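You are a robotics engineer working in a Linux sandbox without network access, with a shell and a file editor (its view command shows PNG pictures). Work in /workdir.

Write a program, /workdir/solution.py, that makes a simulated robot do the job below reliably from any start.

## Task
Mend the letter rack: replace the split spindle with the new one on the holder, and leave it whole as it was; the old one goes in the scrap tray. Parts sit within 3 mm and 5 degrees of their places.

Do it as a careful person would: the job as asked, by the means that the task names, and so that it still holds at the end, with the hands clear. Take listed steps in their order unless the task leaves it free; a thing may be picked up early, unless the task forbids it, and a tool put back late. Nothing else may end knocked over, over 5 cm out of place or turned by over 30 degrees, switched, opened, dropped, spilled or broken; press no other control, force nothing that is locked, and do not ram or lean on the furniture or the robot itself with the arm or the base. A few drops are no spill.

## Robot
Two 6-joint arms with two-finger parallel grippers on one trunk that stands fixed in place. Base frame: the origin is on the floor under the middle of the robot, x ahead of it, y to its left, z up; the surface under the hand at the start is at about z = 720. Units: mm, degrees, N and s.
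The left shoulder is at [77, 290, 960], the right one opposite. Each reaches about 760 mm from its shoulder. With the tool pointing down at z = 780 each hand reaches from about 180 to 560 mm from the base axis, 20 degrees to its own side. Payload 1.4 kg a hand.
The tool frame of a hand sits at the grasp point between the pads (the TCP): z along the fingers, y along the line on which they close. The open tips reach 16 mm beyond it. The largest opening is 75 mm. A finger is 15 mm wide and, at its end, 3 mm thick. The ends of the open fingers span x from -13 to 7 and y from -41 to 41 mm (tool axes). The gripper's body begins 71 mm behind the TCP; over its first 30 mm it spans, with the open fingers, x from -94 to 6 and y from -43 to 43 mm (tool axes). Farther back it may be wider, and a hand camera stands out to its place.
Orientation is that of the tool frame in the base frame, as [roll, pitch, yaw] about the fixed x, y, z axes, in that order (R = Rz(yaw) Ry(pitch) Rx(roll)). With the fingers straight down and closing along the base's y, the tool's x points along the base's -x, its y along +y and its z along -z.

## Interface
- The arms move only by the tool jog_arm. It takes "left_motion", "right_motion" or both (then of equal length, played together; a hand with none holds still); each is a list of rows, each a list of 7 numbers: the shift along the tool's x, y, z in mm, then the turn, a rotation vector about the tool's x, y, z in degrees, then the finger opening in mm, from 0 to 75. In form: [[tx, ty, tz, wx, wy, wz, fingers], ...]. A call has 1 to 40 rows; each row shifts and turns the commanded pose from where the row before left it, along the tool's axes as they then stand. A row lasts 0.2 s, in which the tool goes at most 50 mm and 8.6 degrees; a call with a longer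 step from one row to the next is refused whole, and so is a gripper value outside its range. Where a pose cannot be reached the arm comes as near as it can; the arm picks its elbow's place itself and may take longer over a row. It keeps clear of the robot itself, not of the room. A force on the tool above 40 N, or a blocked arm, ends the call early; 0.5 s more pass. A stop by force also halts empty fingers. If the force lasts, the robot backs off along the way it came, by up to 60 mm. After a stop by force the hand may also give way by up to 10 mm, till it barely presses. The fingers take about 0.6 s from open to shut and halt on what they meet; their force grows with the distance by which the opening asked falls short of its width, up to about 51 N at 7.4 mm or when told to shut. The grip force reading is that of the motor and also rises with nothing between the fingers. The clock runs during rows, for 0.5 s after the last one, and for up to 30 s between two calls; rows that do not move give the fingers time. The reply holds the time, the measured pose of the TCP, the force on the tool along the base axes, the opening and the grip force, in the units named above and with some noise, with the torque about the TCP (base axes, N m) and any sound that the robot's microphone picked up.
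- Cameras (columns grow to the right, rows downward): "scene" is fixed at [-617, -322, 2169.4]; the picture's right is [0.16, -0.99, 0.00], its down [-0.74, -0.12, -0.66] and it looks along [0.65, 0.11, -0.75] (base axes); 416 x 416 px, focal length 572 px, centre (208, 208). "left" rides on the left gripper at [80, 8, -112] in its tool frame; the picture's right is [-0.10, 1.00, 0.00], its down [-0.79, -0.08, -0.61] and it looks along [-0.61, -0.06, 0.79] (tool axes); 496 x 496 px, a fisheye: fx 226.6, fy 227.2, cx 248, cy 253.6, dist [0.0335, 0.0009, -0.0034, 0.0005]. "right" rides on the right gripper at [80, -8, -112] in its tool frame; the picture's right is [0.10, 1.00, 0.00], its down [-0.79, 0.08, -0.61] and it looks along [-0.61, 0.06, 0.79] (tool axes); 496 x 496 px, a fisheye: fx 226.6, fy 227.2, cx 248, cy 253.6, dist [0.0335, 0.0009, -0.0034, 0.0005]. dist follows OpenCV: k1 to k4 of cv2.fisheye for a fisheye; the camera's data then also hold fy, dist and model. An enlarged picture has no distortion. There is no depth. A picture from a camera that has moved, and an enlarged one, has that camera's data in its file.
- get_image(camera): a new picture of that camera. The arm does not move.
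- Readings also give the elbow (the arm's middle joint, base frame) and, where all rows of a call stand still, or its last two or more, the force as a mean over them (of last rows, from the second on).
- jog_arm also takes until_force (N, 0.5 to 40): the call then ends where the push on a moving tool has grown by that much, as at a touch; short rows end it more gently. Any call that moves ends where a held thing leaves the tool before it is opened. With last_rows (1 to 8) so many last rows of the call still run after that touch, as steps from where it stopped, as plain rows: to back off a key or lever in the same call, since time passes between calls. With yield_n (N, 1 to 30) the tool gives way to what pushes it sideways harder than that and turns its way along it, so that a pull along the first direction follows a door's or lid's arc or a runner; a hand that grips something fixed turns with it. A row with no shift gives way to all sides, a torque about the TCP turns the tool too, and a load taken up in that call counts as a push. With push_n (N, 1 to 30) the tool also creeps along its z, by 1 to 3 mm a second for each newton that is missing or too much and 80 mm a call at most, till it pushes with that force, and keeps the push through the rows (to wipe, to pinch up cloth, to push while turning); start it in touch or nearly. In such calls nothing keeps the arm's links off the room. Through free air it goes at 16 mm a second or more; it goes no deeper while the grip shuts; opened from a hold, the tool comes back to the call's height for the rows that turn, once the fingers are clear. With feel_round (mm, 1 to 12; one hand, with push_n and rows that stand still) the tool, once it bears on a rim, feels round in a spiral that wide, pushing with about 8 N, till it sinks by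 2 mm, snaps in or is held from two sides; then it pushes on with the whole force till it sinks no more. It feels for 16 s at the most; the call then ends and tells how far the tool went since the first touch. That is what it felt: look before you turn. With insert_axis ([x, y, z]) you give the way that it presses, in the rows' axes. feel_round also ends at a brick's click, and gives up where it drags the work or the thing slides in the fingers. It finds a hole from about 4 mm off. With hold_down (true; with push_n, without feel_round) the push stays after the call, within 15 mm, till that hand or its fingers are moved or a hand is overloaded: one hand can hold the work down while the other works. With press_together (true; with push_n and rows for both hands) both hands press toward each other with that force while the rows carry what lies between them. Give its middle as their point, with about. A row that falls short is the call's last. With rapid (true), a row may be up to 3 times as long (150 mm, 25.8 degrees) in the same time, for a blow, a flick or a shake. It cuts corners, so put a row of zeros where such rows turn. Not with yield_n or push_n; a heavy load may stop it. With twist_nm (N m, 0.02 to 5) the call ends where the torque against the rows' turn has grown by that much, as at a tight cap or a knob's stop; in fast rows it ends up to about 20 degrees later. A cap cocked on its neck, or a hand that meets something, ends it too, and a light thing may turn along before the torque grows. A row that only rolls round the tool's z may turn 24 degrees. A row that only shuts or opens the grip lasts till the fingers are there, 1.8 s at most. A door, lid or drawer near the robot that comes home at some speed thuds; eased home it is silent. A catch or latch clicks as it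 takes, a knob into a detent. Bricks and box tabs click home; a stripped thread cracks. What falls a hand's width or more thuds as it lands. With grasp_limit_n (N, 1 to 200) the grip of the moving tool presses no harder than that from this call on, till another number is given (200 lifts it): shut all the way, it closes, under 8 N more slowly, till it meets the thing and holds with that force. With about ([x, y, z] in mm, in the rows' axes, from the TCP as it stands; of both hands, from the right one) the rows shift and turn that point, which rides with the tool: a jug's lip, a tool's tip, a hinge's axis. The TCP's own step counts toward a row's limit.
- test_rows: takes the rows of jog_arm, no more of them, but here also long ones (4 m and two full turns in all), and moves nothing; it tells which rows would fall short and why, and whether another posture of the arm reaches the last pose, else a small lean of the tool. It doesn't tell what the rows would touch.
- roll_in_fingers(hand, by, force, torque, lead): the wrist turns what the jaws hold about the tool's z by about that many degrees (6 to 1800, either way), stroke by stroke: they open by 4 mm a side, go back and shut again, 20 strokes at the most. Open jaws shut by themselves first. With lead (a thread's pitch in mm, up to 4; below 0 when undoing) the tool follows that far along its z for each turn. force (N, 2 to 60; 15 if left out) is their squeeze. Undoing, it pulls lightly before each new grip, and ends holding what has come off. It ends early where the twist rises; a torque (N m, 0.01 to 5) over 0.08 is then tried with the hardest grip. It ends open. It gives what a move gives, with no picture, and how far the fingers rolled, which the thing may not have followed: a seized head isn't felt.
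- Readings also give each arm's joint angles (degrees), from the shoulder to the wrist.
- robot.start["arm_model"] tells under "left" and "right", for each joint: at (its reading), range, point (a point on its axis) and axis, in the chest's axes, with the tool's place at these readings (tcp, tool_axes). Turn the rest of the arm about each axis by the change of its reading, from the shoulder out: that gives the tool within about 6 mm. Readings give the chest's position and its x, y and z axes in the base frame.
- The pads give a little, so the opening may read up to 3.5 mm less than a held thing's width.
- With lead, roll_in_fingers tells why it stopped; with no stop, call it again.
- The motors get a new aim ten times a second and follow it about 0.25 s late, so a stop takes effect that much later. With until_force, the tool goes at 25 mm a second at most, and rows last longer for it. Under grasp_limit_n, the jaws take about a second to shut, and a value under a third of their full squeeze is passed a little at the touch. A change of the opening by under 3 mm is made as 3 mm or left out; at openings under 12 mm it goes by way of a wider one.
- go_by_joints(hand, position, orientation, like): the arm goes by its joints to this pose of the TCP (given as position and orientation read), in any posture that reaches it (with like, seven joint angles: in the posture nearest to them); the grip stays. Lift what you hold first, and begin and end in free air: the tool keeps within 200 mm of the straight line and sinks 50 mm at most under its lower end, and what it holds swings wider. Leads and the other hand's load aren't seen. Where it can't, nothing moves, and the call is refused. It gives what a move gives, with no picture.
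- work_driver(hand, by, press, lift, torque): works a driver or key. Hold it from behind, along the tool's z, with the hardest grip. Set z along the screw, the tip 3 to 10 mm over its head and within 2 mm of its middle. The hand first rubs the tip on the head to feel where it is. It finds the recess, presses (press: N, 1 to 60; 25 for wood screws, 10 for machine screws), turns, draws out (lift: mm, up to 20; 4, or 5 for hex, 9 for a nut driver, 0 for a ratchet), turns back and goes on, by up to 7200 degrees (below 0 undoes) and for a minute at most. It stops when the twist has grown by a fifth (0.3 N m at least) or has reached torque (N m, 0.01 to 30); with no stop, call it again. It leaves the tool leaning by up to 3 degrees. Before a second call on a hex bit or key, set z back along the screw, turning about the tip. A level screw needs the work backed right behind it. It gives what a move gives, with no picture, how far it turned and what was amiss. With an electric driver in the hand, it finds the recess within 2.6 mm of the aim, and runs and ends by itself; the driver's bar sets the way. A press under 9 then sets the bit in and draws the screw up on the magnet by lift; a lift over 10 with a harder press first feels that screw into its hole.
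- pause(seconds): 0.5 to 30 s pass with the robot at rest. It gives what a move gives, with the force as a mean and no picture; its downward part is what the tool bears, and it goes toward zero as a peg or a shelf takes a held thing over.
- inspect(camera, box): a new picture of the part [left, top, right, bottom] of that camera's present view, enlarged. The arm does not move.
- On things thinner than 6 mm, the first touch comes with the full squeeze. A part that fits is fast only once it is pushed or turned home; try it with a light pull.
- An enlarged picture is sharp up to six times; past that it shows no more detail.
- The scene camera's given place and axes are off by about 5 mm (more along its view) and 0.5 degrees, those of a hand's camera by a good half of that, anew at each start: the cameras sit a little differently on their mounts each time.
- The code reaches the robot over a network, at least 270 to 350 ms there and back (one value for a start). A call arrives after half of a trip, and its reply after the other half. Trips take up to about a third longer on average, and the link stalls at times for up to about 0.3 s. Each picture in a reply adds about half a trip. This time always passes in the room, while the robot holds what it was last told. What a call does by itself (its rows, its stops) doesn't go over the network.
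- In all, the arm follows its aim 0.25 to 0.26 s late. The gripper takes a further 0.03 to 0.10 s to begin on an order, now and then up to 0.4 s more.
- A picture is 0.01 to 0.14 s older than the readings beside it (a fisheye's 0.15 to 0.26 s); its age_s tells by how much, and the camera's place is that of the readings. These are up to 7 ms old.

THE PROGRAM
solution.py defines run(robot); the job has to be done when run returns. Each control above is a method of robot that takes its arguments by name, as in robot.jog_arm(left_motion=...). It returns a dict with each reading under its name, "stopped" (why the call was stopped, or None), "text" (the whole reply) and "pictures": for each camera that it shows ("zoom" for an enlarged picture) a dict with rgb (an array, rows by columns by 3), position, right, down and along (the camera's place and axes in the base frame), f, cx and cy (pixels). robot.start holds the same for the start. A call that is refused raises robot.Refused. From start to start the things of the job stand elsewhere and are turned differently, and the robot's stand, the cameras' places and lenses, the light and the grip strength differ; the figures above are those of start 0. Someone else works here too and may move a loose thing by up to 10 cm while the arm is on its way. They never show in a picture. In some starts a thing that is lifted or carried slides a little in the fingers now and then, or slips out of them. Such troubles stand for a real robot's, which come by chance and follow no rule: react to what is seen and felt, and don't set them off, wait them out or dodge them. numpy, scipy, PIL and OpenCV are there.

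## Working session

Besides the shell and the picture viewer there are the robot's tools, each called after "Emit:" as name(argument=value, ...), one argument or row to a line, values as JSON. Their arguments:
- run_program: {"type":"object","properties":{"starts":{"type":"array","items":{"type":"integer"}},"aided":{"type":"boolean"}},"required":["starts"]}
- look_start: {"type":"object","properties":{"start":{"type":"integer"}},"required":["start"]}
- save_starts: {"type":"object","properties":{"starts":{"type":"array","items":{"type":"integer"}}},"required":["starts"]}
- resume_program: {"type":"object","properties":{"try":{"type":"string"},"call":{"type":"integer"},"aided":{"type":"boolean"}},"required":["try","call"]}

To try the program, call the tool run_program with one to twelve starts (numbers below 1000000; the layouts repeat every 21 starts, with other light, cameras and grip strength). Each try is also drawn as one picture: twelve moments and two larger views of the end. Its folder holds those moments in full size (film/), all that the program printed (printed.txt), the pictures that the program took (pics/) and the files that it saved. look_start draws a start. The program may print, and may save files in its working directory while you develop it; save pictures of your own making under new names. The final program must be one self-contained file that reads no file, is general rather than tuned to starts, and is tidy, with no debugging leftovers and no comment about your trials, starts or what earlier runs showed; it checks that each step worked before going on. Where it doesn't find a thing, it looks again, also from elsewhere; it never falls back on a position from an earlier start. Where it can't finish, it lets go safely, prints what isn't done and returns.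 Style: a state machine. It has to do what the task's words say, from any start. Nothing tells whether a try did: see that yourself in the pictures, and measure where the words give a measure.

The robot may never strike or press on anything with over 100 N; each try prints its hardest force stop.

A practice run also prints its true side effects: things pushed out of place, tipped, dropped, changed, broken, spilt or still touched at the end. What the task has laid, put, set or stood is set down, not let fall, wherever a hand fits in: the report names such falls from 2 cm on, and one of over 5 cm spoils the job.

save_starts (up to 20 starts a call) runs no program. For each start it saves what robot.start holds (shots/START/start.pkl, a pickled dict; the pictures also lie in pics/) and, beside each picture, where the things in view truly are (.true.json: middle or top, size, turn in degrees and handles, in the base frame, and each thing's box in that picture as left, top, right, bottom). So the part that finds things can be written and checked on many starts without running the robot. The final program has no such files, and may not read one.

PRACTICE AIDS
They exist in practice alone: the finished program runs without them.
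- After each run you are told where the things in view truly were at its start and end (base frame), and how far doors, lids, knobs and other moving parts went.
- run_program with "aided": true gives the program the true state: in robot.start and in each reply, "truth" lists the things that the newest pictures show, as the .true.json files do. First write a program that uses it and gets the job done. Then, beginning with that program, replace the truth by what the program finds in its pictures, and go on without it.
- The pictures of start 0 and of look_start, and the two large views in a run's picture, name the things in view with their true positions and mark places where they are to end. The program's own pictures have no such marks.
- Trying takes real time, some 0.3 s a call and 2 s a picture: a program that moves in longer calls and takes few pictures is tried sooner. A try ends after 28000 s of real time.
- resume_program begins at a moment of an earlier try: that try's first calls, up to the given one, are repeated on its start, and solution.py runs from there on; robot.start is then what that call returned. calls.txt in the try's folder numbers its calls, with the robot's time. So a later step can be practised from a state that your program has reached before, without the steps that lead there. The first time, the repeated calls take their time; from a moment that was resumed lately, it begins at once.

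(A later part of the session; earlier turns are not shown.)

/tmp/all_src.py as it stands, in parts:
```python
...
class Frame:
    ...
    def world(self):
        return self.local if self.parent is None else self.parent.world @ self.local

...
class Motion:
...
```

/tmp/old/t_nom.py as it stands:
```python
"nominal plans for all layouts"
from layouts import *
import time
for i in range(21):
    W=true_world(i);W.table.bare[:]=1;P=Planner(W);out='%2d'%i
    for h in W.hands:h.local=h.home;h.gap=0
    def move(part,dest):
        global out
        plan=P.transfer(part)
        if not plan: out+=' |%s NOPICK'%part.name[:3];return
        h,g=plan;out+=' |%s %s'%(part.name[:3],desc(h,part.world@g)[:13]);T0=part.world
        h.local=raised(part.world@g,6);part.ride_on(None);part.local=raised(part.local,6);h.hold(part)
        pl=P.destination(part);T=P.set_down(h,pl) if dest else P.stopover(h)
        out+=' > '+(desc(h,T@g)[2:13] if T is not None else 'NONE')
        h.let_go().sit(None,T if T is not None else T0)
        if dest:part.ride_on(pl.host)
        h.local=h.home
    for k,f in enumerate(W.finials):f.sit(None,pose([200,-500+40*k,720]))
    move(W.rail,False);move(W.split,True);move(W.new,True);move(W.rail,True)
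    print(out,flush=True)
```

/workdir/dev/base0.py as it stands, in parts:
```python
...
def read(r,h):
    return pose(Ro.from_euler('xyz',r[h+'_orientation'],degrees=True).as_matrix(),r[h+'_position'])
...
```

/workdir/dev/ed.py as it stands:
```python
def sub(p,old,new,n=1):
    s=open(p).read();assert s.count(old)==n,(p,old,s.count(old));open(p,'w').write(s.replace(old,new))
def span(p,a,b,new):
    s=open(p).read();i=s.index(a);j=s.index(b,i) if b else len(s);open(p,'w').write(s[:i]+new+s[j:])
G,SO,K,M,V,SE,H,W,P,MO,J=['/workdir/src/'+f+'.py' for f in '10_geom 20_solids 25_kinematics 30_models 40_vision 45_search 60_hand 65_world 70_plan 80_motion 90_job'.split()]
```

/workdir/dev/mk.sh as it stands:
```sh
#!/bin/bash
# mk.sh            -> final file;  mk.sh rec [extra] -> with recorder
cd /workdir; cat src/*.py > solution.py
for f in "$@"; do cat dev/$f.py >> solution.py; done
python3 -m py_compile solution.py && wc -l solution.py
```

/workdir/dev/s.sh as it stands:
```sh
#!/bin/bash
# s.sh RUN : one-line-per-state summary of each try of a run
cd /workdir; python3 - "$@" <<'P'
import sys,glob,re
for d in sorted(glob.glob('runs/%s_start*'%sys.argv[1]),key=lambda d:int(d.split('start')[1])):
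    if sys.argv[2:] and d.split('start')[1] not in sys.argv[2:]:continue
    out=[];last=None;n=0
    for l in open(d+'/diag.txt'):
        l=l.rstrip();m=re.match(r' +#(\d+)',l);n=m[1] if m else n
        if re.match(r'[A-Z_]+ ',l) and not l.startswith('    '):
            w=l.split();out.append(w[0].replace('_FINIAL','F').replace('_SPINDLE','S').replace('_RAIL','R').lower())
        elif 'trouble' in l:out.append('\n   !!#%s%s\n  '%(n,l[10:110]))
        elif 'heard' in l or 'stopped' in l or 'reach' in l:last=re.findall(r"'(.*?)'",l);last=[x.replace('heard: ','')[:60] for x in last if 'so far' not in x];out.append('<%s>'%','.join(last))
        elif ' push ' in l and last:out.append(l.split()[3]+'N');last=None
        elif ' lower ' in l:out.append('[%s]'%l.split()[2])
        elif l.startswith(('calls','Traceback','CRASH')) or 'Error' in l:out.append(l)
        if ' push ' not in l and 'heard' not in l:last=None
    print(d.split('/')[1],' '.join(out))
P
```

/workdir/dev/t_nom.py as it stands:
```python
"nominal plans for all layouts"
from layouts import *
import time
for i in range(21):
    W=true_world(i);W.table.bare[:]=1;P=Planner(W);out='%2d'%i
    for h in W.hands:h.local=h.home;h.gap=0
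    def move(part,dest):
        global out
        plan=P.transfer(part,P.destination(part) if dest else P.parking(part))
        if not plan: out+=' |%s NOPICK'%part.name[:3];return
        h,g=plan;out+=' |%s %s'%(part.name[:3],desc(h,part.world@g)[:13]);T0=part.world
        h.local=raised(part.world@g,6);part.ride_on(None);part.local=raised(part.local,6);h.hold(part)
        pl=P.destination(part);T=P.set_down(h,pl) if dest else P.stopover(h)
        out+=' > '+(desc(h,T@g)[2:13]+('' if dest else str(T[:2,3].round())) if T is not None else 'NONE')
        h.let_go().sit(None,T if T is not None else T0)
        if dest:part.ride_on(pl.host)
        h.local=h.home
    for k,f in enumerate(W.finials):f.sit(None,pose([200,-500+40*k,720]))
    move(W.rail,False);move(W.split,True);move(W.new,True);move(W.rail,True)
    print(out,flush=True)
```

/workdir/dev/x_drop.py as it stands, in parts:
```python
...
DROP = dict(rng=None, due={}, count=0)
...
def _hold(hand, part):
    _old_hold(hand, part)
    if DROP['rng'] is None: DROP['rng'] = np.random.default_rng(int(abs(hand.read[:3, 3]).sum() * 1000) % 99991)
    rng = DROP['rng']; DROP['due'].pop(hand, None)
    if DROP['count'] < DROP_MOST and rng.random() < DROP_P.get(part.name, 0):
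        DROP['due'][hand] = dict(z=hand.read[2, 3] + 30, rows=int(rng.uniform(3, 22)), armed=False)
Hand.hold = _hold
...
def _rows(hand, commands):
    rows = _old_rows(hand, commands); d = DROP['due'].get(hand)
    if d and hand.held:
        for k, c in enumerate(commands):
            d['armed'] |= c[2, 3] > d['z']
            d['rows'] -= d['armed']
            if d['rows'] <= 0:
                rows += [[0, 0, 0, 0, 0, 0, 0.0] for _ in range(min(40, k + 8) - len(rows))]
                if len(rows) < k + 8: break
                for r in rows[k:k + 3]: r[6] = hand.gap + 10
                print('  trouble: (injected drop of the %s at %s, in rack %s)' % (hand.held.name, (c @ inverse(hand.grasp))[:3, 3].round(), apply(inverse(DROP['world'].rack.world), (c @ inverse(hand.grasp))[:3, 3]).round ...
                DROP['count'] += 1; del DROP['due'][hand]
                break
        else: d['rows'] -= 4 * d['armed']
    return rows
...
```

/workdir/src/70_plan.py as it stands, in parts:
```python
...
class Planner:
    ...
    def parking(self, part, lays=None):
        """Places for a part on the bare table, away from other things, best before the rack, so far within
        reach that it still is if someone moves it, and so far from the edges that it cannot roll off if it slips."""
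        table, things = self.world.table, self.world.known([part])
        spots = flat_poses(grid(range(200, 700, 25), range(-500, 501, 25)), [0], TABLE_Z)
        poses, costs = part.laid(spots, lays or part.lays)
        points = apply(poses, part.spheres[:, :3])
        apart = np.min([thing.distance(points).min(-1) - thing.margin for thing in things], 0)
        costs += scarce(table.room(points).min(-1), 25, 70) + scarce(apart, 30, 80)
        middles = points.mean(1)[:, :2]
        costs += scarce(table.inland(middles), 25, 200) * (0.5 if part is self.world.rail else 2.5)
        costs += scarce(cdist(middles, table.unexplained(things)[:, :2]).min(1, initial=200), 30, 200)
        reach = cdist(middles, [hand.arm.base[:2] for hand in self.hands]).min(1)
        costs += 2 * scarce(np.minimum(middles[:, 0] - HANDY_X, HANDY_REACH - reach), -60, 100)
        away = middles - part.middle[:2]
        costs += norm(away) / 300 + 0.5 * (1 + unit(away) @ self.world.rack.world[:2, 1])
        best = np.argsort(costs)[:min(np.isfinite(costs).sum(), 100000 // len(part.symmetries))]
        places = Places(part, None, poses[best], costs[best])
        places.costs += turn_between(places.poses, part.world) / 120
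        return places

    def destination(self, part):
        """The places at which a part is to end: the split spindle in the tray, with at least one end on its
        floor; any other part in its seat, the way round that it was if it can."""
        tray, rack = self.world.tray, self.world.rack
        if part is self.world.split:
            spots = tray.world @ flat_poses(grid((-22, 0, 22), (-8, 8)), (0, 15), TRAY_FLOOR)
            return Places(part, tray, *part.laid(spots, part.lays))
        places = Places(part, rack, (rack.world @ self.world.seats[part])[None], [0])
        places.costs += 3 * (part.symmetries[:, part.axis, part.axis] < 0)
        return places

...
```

View /workdir/view/a.png

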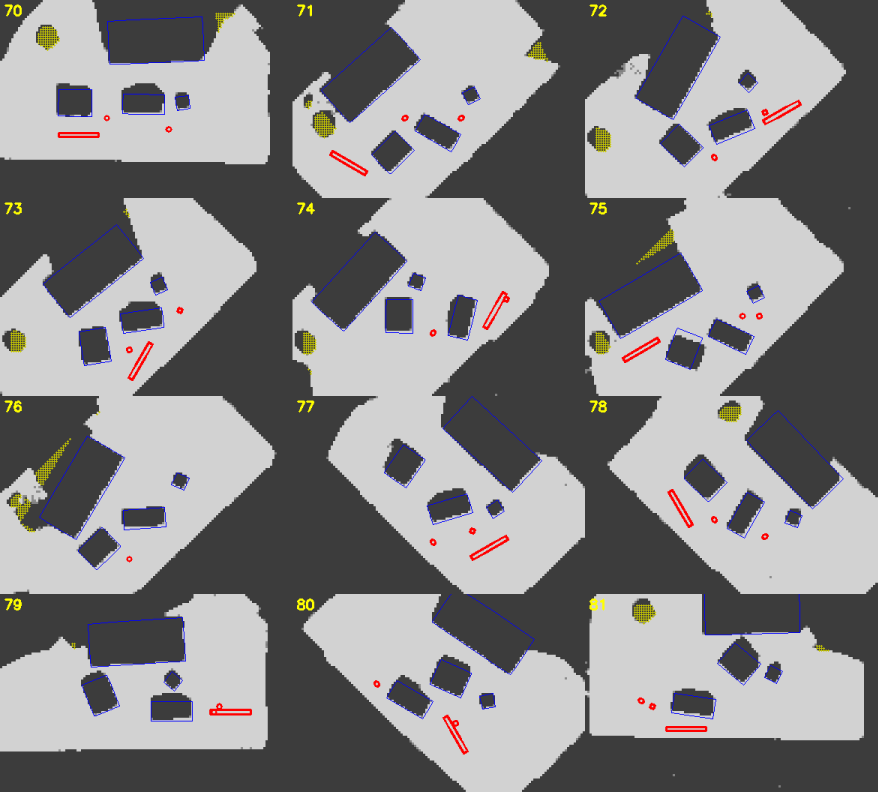

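```bash
cd /workdir/dev; python3 - <<'EOF'
from ed import *
sub(P,"(0.5 if part is self.world.rail else 2.5)","(1.0 if part is self.world.rail else 2.5)")
sub(P,"        places.costs += 3 * (part.symmetries[:, part.axis, part.axis] < 0)","        places.costs += (8 if part is self.world.rail else 3) * (part.symmetries[:, part.axis, part.axis] < 0)")
sub('/workdir/dev/x_drop.py',"    if d and hand.held:\n","    if d and hand.held and not DROP.get('pressing'):\n")
open('/workdir/dev/x_drop.py','a').write('''_old_press = Motion.press
def _press2(m, forces):
    DROP['pressing'] = True
    try: return _old_press(m, forces)
    finally: DROP['pressing'] = False
Motion.press = _press2
''')
sub('/workdir/dev/x_drop.py',"z=hand.read[2, 3] + 30","z=hand.read[2, 3] + 30")
EOF
(timeout 550 python3 t_nom.py > /tmp/nom.txt 2>&1 & O=b python3 t_pk.py 029 72 73 74 78 81; wait); cat /tmp/nom.txt; cd ..; bash dev/mk.sh rec; cp -r src src_030
```

```text
72 | fin [300.  75.] lean0 in146 reach329 unex146 0.7s | fin [ 500. -150.] lean0 in145 reach465 unex75 0.6s | rai [ 525. -225.] lean0 in109 reach471 unex70 0.6s | rai [ 500. -225.] lean0 in91 reach446 unex70 0.8s
73 | fin [325.  75.] lean0 in160 reach348 unex306 1.1s | fin [ 500. -150.] lean0 in127 reach465 unex72 0.5s | rai [275.  25.] lean0 in90 reach349 unex66 0.8s
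74 | fin [400.  25.] lean0 in187 reach437 unex144 0.8s | fin [ 550. -300.] lean0 in61 reach490 unex55 0.7s | rai [ 500. -250.] lean0 in99 reach443 unex54 0.7s
78 | fin [ 375. -150.] lean0 in165 reach349 unex75 0.8s | fin [450.  75.] lean0 in163 reach450 unex75 0.8s | rai [ 300. -175.] lean0 in180 reach271 unex71 0.7s
81 | fin [525. 400.] lean0 in165 reach475 unex87 0.6s | fin [500. 350.] lean0 in141 reach443 unex79 0.8s | rai [525. 400.] lean0 in165 reach475 unex79 0.7s
 0 |rai l t 0 az   0  > t 0 az   0 [325. 250.] |spl l t50 az -87  > t28 az  20  |new r t20 az -98  > t20 az -42  |rai l t 0 az   0  > t 0 az   0 
 1 |rai r t20 az  19  > t20 az  30 [ 425. -100.] |spl r t50 az   4  > t28 az  -1  |new r t20 az -73  > t20 az -41  |rai r t20 az  30  > t20 az  19 
 2 |rai r t 0 az   0  > t 0 az   0 [ 325. -125.] |spl l t50 az -32  > t25 az -91  |new r t40 az   9  > t40 az -32  |rai r t 0 az   0  > t 0 az   0 
 3 |rai r t10 az 102  > t10 az  90 [350. -25.] |spl l t40 az -63  > t35 az -75  |new r t30 az -10  > t30 az  -3  |rai r t10 az  90  > t10 az 102 
 4 |rai r t 0 az   0  > t 0 az   0 [ 350. -200.] |spl l t40 az -33  > t35 az  34  |new l t50 az -18  > t50 az -33  |rai r t 0 az   0  > t 0 az   0 
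 5 |rai l t20 az -31  > t20 az -30 [400. 100.] |spl l t50 az-106  > t28 az  20  |new r t20 az -99  > t20 az -31  |rai l t20 az -30  > t20 az -31 
 6 |rai l t20 az -86  > t20 az -90 [400.  50.] |spl l t40 az -71  > t35 az -75  |new r t40 az -67  > t40 az   4  |rai l t20 az -90  > t20 az -86 
 7 |rai l t30 az -91  > t30 az -90 [400.  50.] |spl l t40 az -76  > t35 az  90  |new r t30 az -51  > t30 az  -1  |rai l t30 az -90  > t30 az -91 
 8 |rai r t10 az  61  > t10 az  60 [ 325. -225.] |spl l t40 az-104  > t35 az -75  |new r t30 az -16  > t30 az -29  |rai r t10 az  60  > t10 az  61 
 9 |rai r t 0 az   0  > t 0 az   0 [325. -75.] |spl l t40 az -52  > t35 az  46  |new r t40 az  17  > t40 az   8  |rai r t 0 az   0  > t 0 az   0 
10 |rai l t10 az -83  > t10 az -90 [325. -25.] |spl l t40 az -68  > t35 az  39  |new r t40 az  -9  > t40 az  -8  |rai l t10 az -90  > t10 az -83 
11 |rai r t 0 az   0  > t 0 az   0 [ 425. -250.] |spl l t50 az  -0  > t25 az -92  |new l t40 az -22  > t40 az -30  |rai r t 0 az   0  > t 0 az   0 
12 |rai r t 0 az   0  > t 0 az   0 [ 325. -250.] |spl l t40 az-101  > t35 az-111  |new r t30 az  -2  > t30 az -41  |rai r t 0 az   0  > t 0 az   0 
13 |rai l t10 az -85  > t10 az -90 [325. -75.] |spl l t50 az -70  > t25 az 105  |new r t40 az -22  > t40 az -10  |rai l t10 az -90  > t10 az -85 
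14 |rai r t 0 az   0  > t 0 az   0 [ 375. -100.] |spl l t30 az -58  > t41 az -41  |new r t20 az -72  > t20 az   2  |rai r t 0 az   0  > t 0 az   0 
15 |rai l t30 az -31  > t30 az -30 [400. 175.] |spl l t50 az -16  > t28 az  20  |new r t20 az -83  > t20 az -16  |rai l t30 az -30  > t30 az -31 
16 |rai r t 0 az   0  > t 0 az   0 [ 350. -125.] |spl l t40 az -74  > t35 az  52  |new r t40 az  20  > t40 az  76  |rai r t 0 az   0  > t 0 az   0 
17 |rai l t 0 az   0  > t 0 az   0 [425. 200.] |spl r t50 az  44  > t36 az  41  |new r t50 az -49  > t50 az  74  |rai l t 0 az   0  > t 0 az   0 
18 |rai l t 0 az   0  > t 0 az   0 [375. 200.] |spl l t20 az -98  > t55 az -24  |new r t50 az -25  > t50 az  67  |rai l t 0 az   0  > t 0 az   0 
19 |rai l t10 az   4  > t10 az   0 [375. -75.] |spl l t40 az  19  > t35 az -75  |new r t30 az -39  > t30 az  19  |rai l t10 az   0  > t10 az   4 
20 |rai l t 0 az   0  > t 0 az   0 [375. 175.] |spl l t40 az -83  > t35 az -75  |new r t50 az -19  > t50 az  67  |rai l t 0 az   0  > t 0 az   0 
2306 solution.py
```

Emit:
run_program(
  starts=[67,68,74,76,82,83,84,85,86,87,88,89],
  aided=true,
)

```text
start 67: the program ran to its end; ended at 809 s after 506 calls; force stops 0; side effects: none; picture: runs/030_start67/film.png
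truly, at the start (base frame, mm): letter rack middle [447.0, -95.0, 772.0], turned -48.0 degrees; spindle middle [402.0, -87.0, 768.0], turned -48.0 degrees; spindle middle [660.0, 28.0, 772.0], turned -18.0 degrees; spindle middle [451.0, -142.0, 768.0], turned -48.0 degrees; top rail middle [426.0, -114.0, 804.0], turned -48.0 degrees; ball finial middle [377.0, -59.0, 823.0], turned -48.0 degrees; ball finial middle [476.0, -169.0, 823.0], turned -48.0 degrees; split spindle middle [426.0, -114.0, 768.0], turned -48.0 degrees; tray top [348.0, 181.0, 724.0], turned -161.0 degrees; scrap tray middle [348.0, 181.0, 731.0], turned -161.0 degrees
truly, at the end (base frame, mm): letter rack middle [454.0, -100.0, 772.0], turned -48.0 degrees; spindle middle [408.0, -91.0, 768.0], turned -51.0 degrees; spindle middle [433.0, -119.0, 768.0], turned -33.0 degrees; spindle middle [458.0, -146.0, 768.0], turned -48.0 degrees; top rail middle [408.0, -91.0, 804.0], turned -48.0 degrees; ball finial middle [383.0, -64.0, 823.0], turned -18.0 degrees; ball finial middle [483.0, -173.0, 823.0], turned 13.0 degrees; split spindle middle [329.0, 166.0, 731.0], turned -51.0 degrees; tray top [345.0, 178.0, 724.0], turned -161.0 degrees; scrap tray middle [345.0, 178.0, 731.0], turned -161.0 degrees

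start 68: the program ran to its end; ended at 921 s after 634 calls; force stops 0; side effects: none; picture: runs/030_start68/film.png
truly, at the start (base frame, mm): letter rack middle [427.0, -49.0, 772.0], turned 149.0 degrees; spindle middle [473.0, -44.0, 768.0], turned 149.0 degrees; spindle middle [434.0, -308.0, 772.0], turned -144.0 degrees; spindle middle [410.0, -6.0, 768.0], turned 149.0 degrees; top rail middle [442.0, -25.0, 804.0], turned 149.0 degrees; ball finial middle [505.0, -64.0, 823.0], turned 149.0 degrees; ball finial middle [379.0, 14.0, 823.0], turned 149.0 degrees; split spindle middle [442.0, -25.0, 768.0], turned 149.0 degrees; tray top [629.0, 106.0, 724.0], turned -135.0 degrees; holder middle [434.0, -308.0, 731.0], turned -144.0 degrees
truly, at the end (base frame, mm): letter rack middle [428.0, -49.0, 772.0], turned 149.0 degrees; spindle middle [474.0, -45.0, 768.0], turned 149.0 degrees; spindle middle [442.0, -25.0, 768.0], turned 134.0 degrees; spindle middle [411.0, -6.0, 768.0], turned 149.0 degrees; top rail middle [442.0, -26.0, 804.0], turned 149.0 degrees; ball finial middle [506.0, -64.0, 823.0], turned -1.0 degrees; ball finial middle [379.0, 13.0, 823.0], turned 149.0 degrees; split spindle middle [640.0, 127.0, 731.0], turned 135.0 degrees; tray top [630.0, 106.0, 724.0], turned -135.0 degrees; holder middle [433.0, -308.0, 731.0], turned -144.0 degrees

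start 74: the program ran to its end; ended at 785 s after 502 calls; force stops 0; side effects: none; picture: runs/030_start74/film.png
truly, at the start (base frame, mm): letter rack middle [466.0, -115.0, 772.0], turned -15.0 degrees; spindle middle [423.0, -132.0, 768.0], turned -15.0 degrees; spindle middle [626.0, 83.0, 772.0], turned -22.0 degrees; spindle middle [494.0, -151.0, 768.0], turned -15.0 degrees; top rail middle [459.0, -142.0, 804.0], turned -15.0 degrees; ball finial middle [387.0, -122.0, 823.0], turned -15.0 degrees; ball finial middle [530.0, -161.0, 823.0], turned -15.0 degrees; split spindle middle [459.0, -142.0, 768.0], turned -15.0 degrees; tray top [477.0, 163.0, 724.0], turned -2.0 degrees; scrap tray middle [477.0, 163.0, 731.0], turned -2.0 degrees
truly, at the end (base frame, mm): letter rack middle [465.0, -114.0, 772.0], turned -15.0 degrees; spindle middle [422.0, -132.0, 768.0], turned -15.0 degrees; spindle middle [458.0, -141.0, 768.0], turned -15.0 degrees; spindle middle [493.0, -151.0, 768.0], turned -15.0 degrees; top rail middle [458.0, -141.0, 804.0], turned -15.0 degrees; ball finial middle [386.0, -122.0, 823.0], turned -15.0 degrees; ball finial middle [529.0, -160.0, 823.0], turned -30.0 degrees; split spindle middle [501.0, 171.0, 731.0], turned -36.0 degrees; tray top [479.0, 164.0, 724.0], turned -2.0 degrees; scrap tray middle [479.0, 164.0, 731.0], turned -2.0 degrees; letter rack leaflet middle [631.0, 331.0, 853.0], turned -43.0 degrees

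start 76: the program ran to its end; ended at 826 s after 511 calls; force stops 0; side effects: none; picture: runs/030_start76/film.png
truly, at the start (base frame, mm): letter rack middle [455.0, 9.0, 772.0], turned -85.0 degrees; spindle middle [424.0, 43.0, 768.0], turned -85.0 degrees; spindle middle [622.0, -148.0, 772.0], turned -22.0 degrees; spindle middle [430.0, -30.0, 768.0], turned -85.0 degrees; top rail middle [427.0, 6.0, 804.0], turned -85.0 degrees; ball finial middle [421.0, 80.0, 823.0], turned -85.0 degrees; ball finial middle [434.0, -67.0, 823.0], turned -85.0 degrees; split spindle middle [427.0, 6.0, 768.0], turned -85.0 degrees; tray top [318.0, 205.0, 724.0], turned -45.0 degrees; scrap tray middle [318.0, 205.0, 731.0], turned -45.0 degrees; letter rack leaflet middle [581.0, 289.0, 853.0], turned -29.0 degrees; holder middle [622.0, -148.0, 731.0], turned -22.0 degrees
truly, at the end (base frame, mm): letter rack middle [454.0, 8.0, 772.0], turned -85.0 degrees; spindle middle [423.0, 42.0, 768.0], turned -85.0 degrees; spindle middle [427.0, 6.0, 768.0], turned -9.0 degrees; spindle middle [430.0, -31.0, 768.0], turned -85.0 degrees; top rail middle [426.0, 6.0, 804.0], turned -85.0 degrees; ball finial middle [420.0, 79.0, 823.0], turned -84.0 degrees; ball finial middle [433.0, -68.0, 823.0], turned -84.0 degrees; split spindle middle [292.0, 211.0, 731.0], turned 45.0 degrees; tray top [317.0, 207.0, 724.0], turned -45.0 degrees; scrap tray middle [317.0, 207.0, 731.0], turned -45.0 degrees; letter rack leaflet middle [581.0, 289.0, 853.0], turned -29.0 degrees

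start 82: the program ran to its end; ended at 1340 s after 969 calls; force stops 3, the hardest at 48 N; side effects: none; picture: runs/030_start82/film.png
truly, at the start (base frame, mm): letter rack middle [438.0, 56.0, 772.0], turned 4.0 degrees; spindle middle [403.0, 25.0, 768.0], turned 4.0 degrees; spindle middle [577.0, -191.0, 772.0], turned -54.0 degrees; spindle middle [477.0, 30.0, 768.0], turned 4.0 degrees; top rail middle [440.0, 28.0, 804.0], turned 4.0 degrees; ball finial middle [366.0, 23.0, 823.0], turned 4.0 degrees; ball finial middle [514.0, 32.0, 823.0], turned 4.0 degrees; split spindle middle [440.0, 28.0, 768.0], turned 4.0 degrees; tray top [318.0, 205.0, 724.0], turned -45.0 degrees; scrap tray middle [318.0, 205.0, 731.0], turned -45.0 degrees; holder middle [577.0, -191.0, 731.0], turned -54.0 degrees; letter rack leaflet middle [698.0, 182.0, 853.0], turned -54.0 degrees
truly, at the end (base frame, mm): letter rack middle [441.0, 56.0, 772.0], turned 4.0 degrees; spindle middle [406.0, 26.0, 768.0], turned 5.0 degrees; spindle middle [443.0, 29.0, 768.0], turned -40.0 degrees; spindle middle [480.0, 31.0, 768.0], turned 5.0 degrees; top rail middle [444.0, 29.0, 804.0], turned 4.0 degrees; ball finial middle [370.0, 23.0, 823.0], turned 4.0 degrees; ball finial middle [517.0, 34.0, 823.0], turned -81.0 degrees; split spindle middle [331.0, 182.0, 731.0], turned 20.0 degrees; tray top [320.0, 201.0, 724.0], turned -45.0 degrees; scrap tray middle [320.0, 201.0, 731.0], turned -45.0 degrees; holder middle [577.0, -191.0, 731.0], turned -54.0 degrees

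start 83: the program ran to its end; ended at 749 s after 500 calls; force stops 0; side effects: none; picture: runs/030_start83/film.png
truly, at the start (base frame, mm): letter rack middle [506.0, 154.0, 772.0], turned -98.0 degrees; spindle middle [484.0, 194.0, 768.0], turned -98.0 degrees; spindle middle [619.0, -71.0, 772.0], turned -79.0 degrees; spindle middle [473.0, 121.0, 768.0], turned -98.0 degrees; top rail middle [478.0, 158.0, 804.0], turned -98.0 degrees; ball finial middle [489.0, 231.0, 823.0], turned -98.0 degrees; ball finial middle [468.0, 85.0, 823.0], turned -98.0 degrees; split spindle middle [478.0, 158.0, 768.0], turned -98.0 degrees; tray top [520.0, 370.0, 724.0], turned -90.0 degrees; scrap tray middle [520.0, 370.0, 731.0], turned -90.0 degrees; holder middle [619.0, -71.0, 731.0], turned -79.0 degrees
truly, at the end (base frame, mm): letter rack middle [507.0, 154.0, 772.0], turned -99.0 degrees; spindle middle [485.0, 195.0, 768.0], turned -99.0 degrees; spindle middle [480.0, 159.0, 768.0], turned -24.0 degrees; spindle middle [473.0, 122.0, 768.0], turned -98.0 degrees; top rail middle [479.0, 159.0, 804.0], turned -99.0 degrees; ball finial middle [491.0, 231.0, 823.0], turned -100.0 degrees; ball finial middle [468.0, 85.0, 823.0], turned -99.0 degrees; split spindle middle [529.0, 350.0, 731.0], turned 21.0 degrees; tray top [522.0, 369.0, 724.0], turned -90.0 degrees; scrap tray middle [522.0, 369.0, 731.0], turned -90.0 degrees

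start 84: the program ran to its end; ended at 762 s after 476 calls; force stops 0; side effects: none; picture: runs/030_start84/film.png
truly, at the start (base frame, mm): letter rack middle [334.0, -5.0, 772.0], turned -102.0 degrees; spindle middle [314.0, 37.0, 768.0], turned -102.0 degrees; spindle middle [369.0, -326.0, 772.0], turned -113.0 degrees; spindle middle [299.0, -36.0, 768.0], turned -102.0 degrees; top rail middle [306.0, 1.0, 804.0], turned -102.0 degrees; ball finial middle [321.0, 73.0, 823.0], turned -102.0 degrees; ball finial middle [291.0, -72.0, 823.0], turned -102.0 degrees; split spindle middle [306.0, 1.0, 768.0], turned -102.0 degrees; tray top [629.0, 106.0, 724.0], turned -135.0 degrees; holder middle [369.0, -326.0, 731.0], turned -113.0 degrees; letter rack leaflet middle [587.0, -391.0, 853.0], turned -127.0 degrees; scrap tray middle [629.0, 106.0, 731.0], turned -135.0 degrees
truly, at the end (base frame, mm): letter rack middle [334.0, -4.0, 772.0], turned -102.0 degrees; spindle middle [314.0, 38.0, 768.0], turned -102.0 degrees; spindle middle [307.0, 2.0, 768.0], turned -147.0 degrees; spindle middle [299.0, -35.0, 768.0], turned -101.0 degrees; top rail middle [306.0, 1.0, 804.0], turned -102.0 degrees; ball finial middle [322.0, 74.0, 823.0], turned -102.0 degrees; ball finial middle [291.0, -71.0, 823.0], turned -87.0 degrees; split spindle middle [634.0, 132.0, 731.0], turned -35.0 degrees; tray top [630.0, 106.0, 724.0], turned -135.0 degrees; holder middle [369.0, -325.0, 731.0], turned -113.0 degrees; letter rack leaflet middle [587.0, -391.0, 853.0], turned -127.0 degrees

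start 85: the program ran to its end; ended at 817 s after 531 calls; force stops 0; side effects: none; picture: runs/030_start85/film.png
truly, at the start (base frame, mm): letter rack middle [546.0, -193.0, 772.0], turned -161.0 degrees; spindle middle [572.0, -155.0, 768.0], turned -161.0 degrees; spindle middle [529.0, -335.0, 772.0], turned -103.0 degrees; spindle middle [502.0, -179.0, 768.0], turned -161.0 degrees; top rail middle [537.0, -167.0, 804.0], turned -161.0 degrees; ball finial middle [607.0, -143.0, 823.0], turned -161.0 degrees; ball finial middle [467.0, -191.0, 823.0], turned -161.0 degrees; split spindle middle [537.0, -167.0, 768.0], turned -161.0 degrees; tray top [471.0, 80.0, 724.0], turned -161.0 degrees; scrap tray middle [471.0, 80.0, 731.0], turned -161.0 degrees; holder middle [529.0, -335.0, 731.0], turned -103.0 degrees
truly, at the end (base frame, mm): letter rack middle [545.0, -193.0, 772.0], turned -161.0 degrees; spindle middle [571.0, -155.0, 768.0], turned -161.0 degrees; spindle middle [536.0, -166.0, 768.0], turned -116.0 degrees; spindle middle [501.0, -178.0, 768.0], turned -161.0 degrees; top rail middle [536.0, -167.0, 804.0], turned -161.0 degrees; ball finial middle [606.0, -143.0, 823.0], turned 35.0 degrees; ball finial middle [466.0, -191.0, 823.0], turned -147.0 degrees; split spindle middle [470.0, 69.0, 731.0], turned -116.0 degrees; tray top [472.0, 80.0, 724.0], turned -160.0 degrees; holder middle [528.0, -335.0, 731.0], turned -102.0 degrees; scrap tray middle [472.0, 80.0, 731.0], turned -160.0 degrees

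start 86: the program ran to its end; ended at 720 s after 483 calls; force stops 0; side effects: none; picture: runs/030_start86/film.png
truly, at the start (base frame, mm): letter rack middle [398.0, -11.0, 772.0], turned -47.0 degrees; spindle middle [353.0, -3.0, 768.0], turned -47.0 degrees; spindle middle [603.0, -70.0, 772.0], turned -6.0 degrees; spindle middle [403.0, -57.0, 768.0], turned -47.0 degrees; top rail middle [378.0, -30.0, 804.0], turned -47.0 degrees; ball finial middle [327.0, 24.0, 823.0], turned -47.0 degrees; ball finial middle [428.0, -84.0, 823.0], turned -47.0 degrees; split spindle middle [378.0, -30.0, 768.0], turned -47.0 degrees; tray top [520.0, 165.0, 724.0], turned -16.0 degrees; holder middle [603.0, -70.0, 731.0], turned -6.0 degrees; scrap tray middle [520.0, 165.0, 731.0], turned -16.0 degrees
truly, at the end (base frame, mm): letter rack middle [397.0, -9.0, 772.0], turned -47.0 degrees; spindle middle [351.0, -2.0, 768.0], turned -47.0 degrees; spindle middle [376.0, -29.0, 768.0], turned -47.0 degrees; spindle middle [402.0, -56.0, 768.0], turned -47.0 degrees; top rail middle [376.0, -29.0, 804.0], turned -47.0 degrees; ball finial middle [325.0, 25.0, 823.0], turned -46.0 degrees; ball finial middle [427.0, -83.0, 823.0], turned -47.0 degrees; split spindle middle [545.0, 166.0, 731.0], turned 145.0 degrees; tray top [521.0, 166.0, 724.0], turned -16.0 degrees; scrap tray middle [521.0, 166.0, 731.0], turned -16.0 degrees

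start 87: the program ran to its end; ended at 844 s after 522 calls; force stops 0; side effects: none; picture: runs/030_start87/film.png
truly, at the start (base frame, mm): letter rack middle [483.0, -5.0, 772.0], turned -78.0 degrees; spindle middle [448.0, 25.0, 768.0], turned -78.0 degrees; spindle middle [596.0, -152.0, 772.0], turned -25.0 degrees; spindle middle [464.0, -47.0, 768.0], turned -78.0 degrees; top rail middle [456.0, -11.0, 804.0], turned -78.0 degrees; ball finial middle [440.0, 61.0, 823.0], turned -78.0 degrees; ball finial middle [471.0, -84.0, 823.0], turned -78.0 degrees; split spindle middle [456.0, -11.0, 768.0], turned -78.0 degrees; tray top [389.0, 205.0, 724.0], turned -45.0 degrees; scrap tray middle [389.0, 205.0, 731.0], turned -45.0 degrees; holder middle [596.0, -152.0, 731.0], turned -25.0 degrees
truly, at the end (base frame, mm): letter rack middle [484.0, -3.0, 772.0], turned -79.0 degrees; spindle middle [449.0, 28.0, 768.0], turned -78.0 degrees; spindle middle [456.0, -8.0, 768.0], turned -20.0 degrees; spindle middle [464.0, -45.0, 768.0], turned -78.0 degrees; top rail middle [456.0, -9.0, 804.0], turned -79.0 degrees; ball finial middle [442.0, 64.0, 823.0], turned -51.0 degrees; ball finial middle [471.0, -81.0, 823.0], turned -79.0 degrees; split spindle middle [401.0, 185.0, 731.0], turned 10.0 degrees; tray top [391.0, 202.0, 724.0], turned -45.0 degrees; scrap tray middle [391.0, 202.0, 731.0], turned -45.0 degrees

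start 88: the program ran to its end; ended at 1019 s after 711 calls; force stops 0; side effects: none; picture: runs/030_start88/film.png
truly, at the start (base frame, mm): letter rack middle [447.0, -96.0, 772.0], turned -48.0 degrees; spindle middle [402.0, -87.0, 768.0], turned -48.0 degrees; spindle middle [660.0, 28.0, 772.0], turned -18.0 degrees; spindle middle [451.0, -142.0, 768.0], turned -48.0 degrees; top rail middle [426.0, -114.0, 804.0], turned -48.0 degrees; ball finial middle [377.0, -60.0, 823.0], turned -48.0 degrees; ball finial middle [476.0, -169.0, 823.0], turned -48.0 degrees; split spindle middle [426.0, -114.0, 768.0], turned -48.0 degrees; tray top [348.0, 181.0, 724.0], turned -161.0 degrees; scrap tray middle [348.0, 181.0, 731.0], turned -161.0 degrees
truly, at the end (base frame, mm): letter rack middle [448.0, -97.0, 772.0], turned -48.0 degrees; spindle middle [402.0, -88.0, 768.0], turned -64.0 degrees; spindle middle [427.0, -116.0, 768.0], turned -18.0 degrees; spindle middle [452.0, -143.0, 768.0], turned -48.0 degrees; top rail middle [428.0, -116.0, 804.0], turned -48.0 degrees; ball finial middle [378.0, -61.0, 823.0], turned -18.0 degrees; ball finial middle [477.0, -171.0, 823.0], turned 13.0 degrees; split spindle middle [329.0, 167.0, 731.0], turned -51.0 degrees; tray top [347.0, 180.0, 724.0], turned -161.0 degrees; scrap tray middle [347.0, 180.0, 731.0], turned -161.0 degrees

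start 89: the program ran to its end; ended at 774 s after 531 calls; force stops 0; side effects: none; picture: runs/030_start89/film.png
truly, at the start (base frame, mm): letter rack middle [427.0, -49.0, 772.0], turned 148.0 degrees; spindle middle [473.0, -45.0, 768.0], turned 148.0 degrees; spindle middle [434.0, -308.0, 772.0], turned -144.0 degrees; spindle middle [410.0, -6.0, 768.0], turned 148.0 degrees; top rail middle [442.0, -25.0, 804.0], turned 148.0 degrees; ball finial middle [505.0, -64.0, 823.0], turned 148.0 degrees; ball finial middle [379.0, 13.0, 823.0], turned 148.0 degrees; split spindle middle [442.0, -25.0, 768.0], turned 148.0 degrees; tray top [629.0, 106.0, 724.0], turned -135.0 degrees; holder middle [434.0, -308.0, 731.0], turned -144.0 degrees; letter rack leaflet middle [709.0, -170.0, 853.0], turned -133.0 degrees
truly, at the end (base frame, mm): letter rack middle [426.0, -50.0, 772.0], turned 149.0 degrees; spindle middle [472.0, -46.0, 768.0], turned 149.0 degrees; spindle middle [441.0, -26.0, 768.0], turned 149.0 degrees; spindle middle [409.0, -7.0, 768.0], turned 149.0 degrees; top rail middle [441.0, -26.0, 804.0], turned 149.0 degrees; ball finial middle [504.0, -64.0, 823.0], turned 149.0 degrees; ball finial middle [377.0, 12.0, 823.0], turned 149.0 degrees; split spindle middle [649.0, 119.0, 731.0], turned -46.0 degrees; tray top [630.0, 108.0, 724.0], turned -135.0 degrees; holder middle [433.0, -308.0, 731.0], turned -144.0 degrees
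```

```bash
cd /workdir; python3 dev/judge.py 030; bash dev/s.sh 030 | cut -c1-220
```

```text
030_start67 worst 37.5 tilt 0 rail tilt 0 yaw 0.0 split [-16. -12.   0.] FAILED
030_start68 worst 1.3 tilt 0 rail tilt 0 yaw 0.0 split [10. 21.  0.] OK
030_start74 worst 0.5 tilt 0 rail tilt 0 yaw 0.0 split [22.  7.  0.] OK
030_start76 worst 1.2 tilt 0 rail tilt 0 yaw 0.0 split [-25.   4.   0.] OK
030_start82 worst 1.6 tilt 0 rail tilt 0 yaw 0.0 split [ 11. -19.   0.] OK
030_start83 worst 1.1 tilt 0 rail tilt 0 yaw 0.0 split [  7. -19.   0.] OK
030_start84 worst 0.9 tilt 0 rail tilt 0 yaw 0.0 split [ 4. 26.  0.] OK
030_start85 worst 0.8 tilt 0 rail tilt 0 yaw 0.0 split [ -2. -11.   0.] OK
030_start86 worst 1.2 tilt 0 rail tilt 0 yaw 0.0 split [24.  0.  0.] OK
030_start87 worst 0.7 tilt 0 rail tilt 0 yaw 0.0 split [ 10. -17.   0.] OK
030_start88 worst 1.0 tilt 0 rail tilt 0 yaw 0.0 split [-18. -13.   0.] OK
030_start89 worst 1.2 tilt 0 rail tilt 0 yaw 0.0 split [19. 11.  0.] OK
030_start67 pullf [-0.3] <pop> 17N park [-1.2] pullf [-1.4] <pop> 11N park [-1.3] liftr park [-0.2] scrap [-2.4] fits [8.5] [-1.1] fitr [20.9] [-0.1] fitf [0.3] <snap> 20N fitf [1.2] <snap> 17N calls 506 cpu 102 clock 80
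030_start68 pullf [0.0] <pop> 13N park [-1.7] pullf [-0.1] <pop> 13N park [-2.4] liftr park [0.2] scrap [-3.3] fits [-0.1] fitr [-0.8] fitf [9.7] [9.1] [2.3] <snap> 17N fitf [7.7] [6.5] [7.1] [6.6] [7.5] [7.0] [-0.7] <sn
030_start74 pullf [-0.5] <pop> 15N park [0.0] pullf [0.4] <pop> 11N park [-0.7] liftr park [0.4] scrap [-2.1] fits [-0.4] fitr [-0.6] fitf [1.3] <snap> 22N fitf [1.4] <snap> 17N calls 502 cpu 89 clock 785.1
030_start76 pullf [0.3] <pop> 15N park [0.1] pullf [0.3] <pop> 11N park [-1.4] liftr park [-1.6] scrap [-3.1] fits [-1.2] fitr [-0.5] fitf [1.4] <snap> 22N fitf [1.0] <snap> 17N calls 511 cpu 97 clock 825.8
030_start82 pullf [-0.9] <pop> 15N park [-1.0] pullf [0.3] <pop> 7N park 
   !!#125 there is no free way for the right hand
   park 
   !!#125 there is no free way for the right hand
   park 
   !!#125 there is no free way for the right hand
   park [3.0] liftr park [-1.0] scrap [-1.5] fits [-0.5] fitr [-2.1] fitf [2.2] <snap> 22N fitf <stopped in row 1 (left hand): the force on the tool passed i> 
   !!#461 stopped in row 1 (left hand): the force on the tool passed its limit at 42 N (the readings are from
   fitf <stopped in row 1 (left hand): the force on the tool passed i> 
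   !!#485 stopped in row 1 (left hand): the force on the tool passed its limit at 48 N (the readings are from
   fitf <stopped in row 1 (left hand): the force on the tool passed i> 
   !!#508 stopped in row 1 (left hand): the force on the tool passed its limit at 43 N (the readings are from
   fitf [10.8] [10.2] [10.7] [10.1] [10.4] [10.0] [9.7] [8.8] [9.7] [9.4] [9.4] [8.6] [8.1] 
   !!#739 the finial stops 8 mm from its seat
   fitf [9.1] [9.0] [8.5] [8.1] [8.3] [8.3] [8.4] [8.6] [8.0] [7.2] [8.2] [8.2] [6.4] 
   !!#922 the finial stops 6 mm from its seat
   fitf [1.4] <snap> 12N calls 969 cpu 151 clock 1339.3
030_start83 pullf [-0.7] <pop> 13N park [0.2] pullf [-1.2] <pop> 11N park [-2.3] liftr park [-0.3] scrap [-3.3] fits [-1.7] fitr [-0.8] fitf [1.4] <snap> 20N fitf [1.1] <snap> 14N calls 500 cpu 89 clock 748.4
030_start84 pullf [-1.4] <pop> 11N park [-1.2] pullf [0.1] <pop> 11N park [-0.2] liftr park [1.7] scrap [-1.9] fits [-0.8] fitr [-1.4] fitf [-0.4] <snap> 14N fitf [0.1] <snap> 10N calls 476 cpu 101 clock 762.1
030_start85 pullf [-1.0] <pop> 9N park [-0.4] pullf [-1.2] <pop> 13N park [0.0] liftr park [0.2] scrap [-1.6] fits [-0.7] fitr [-0.3] fitf [2.6] [2.5] <snap> 30N fitf [0.7] <snap> 20N calls 531 cpu 93 clock 816.6
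030_start86 pullf [-3.9] <pop> 9N park [0.9] pullf [-0.1] <pop> 7N park [-1.4] liftr park [0.8] scrap [-2.1] fits [-1.0] fitr [1.1] fitf [3.2] [2.9] <snap> 12N fitf [0.7] <snap> 10N calls 483 cpu 94 clock 719.9
030_start87 pullf [0.3] <pop> 11N park [0.8] pullf [0.7] <pop> 13N park [-1.5] liftr park [-0.9] scrap [-3.4] fits [-1.3] fitr [-1.6] fitf 
   !!#399 the finial has moved
   fitf [7.1] [-0.1] <snap> 20N fitf [0.6] <snap> 20N calls 522 cpu 99 clock 843.6
030_start88 pullf [-0.7] <pop> 13N park [-0.7] pullf [-1.3] <pop> 15N park [-1.9] liftr park [0.1] scrap [-2.8] fits [-1.0] fitr [22.2] [22.2] [21.4] [21.2] [21.8] [21.4] [20.9] [20.2] [21.6] [20.5] [21.2] [20.7] [19.4] 
   !!#552 the rail stops 19 mm from its seat
   fitr [19.9] [-0.3] fitf [0.6] <snap> 17N fitf [0.5] <snap> 22N calls 711 cpu 148 clock 1019.0
030_start89 pullf [-1.1] <pop> 9N park [-2.1] pullf [-0.1] <pop> 7N park [-2.9] liftr park [-0.3] scrap [-1.5] fits 
   !!#294 the holder has moved
   fits [-0.1] fitr [-1.2] fitf [3.1] [2.3] <snap> 10N fitf [-0.0] <snap> 7N calls 531 cpu 102 clock 773.4
```

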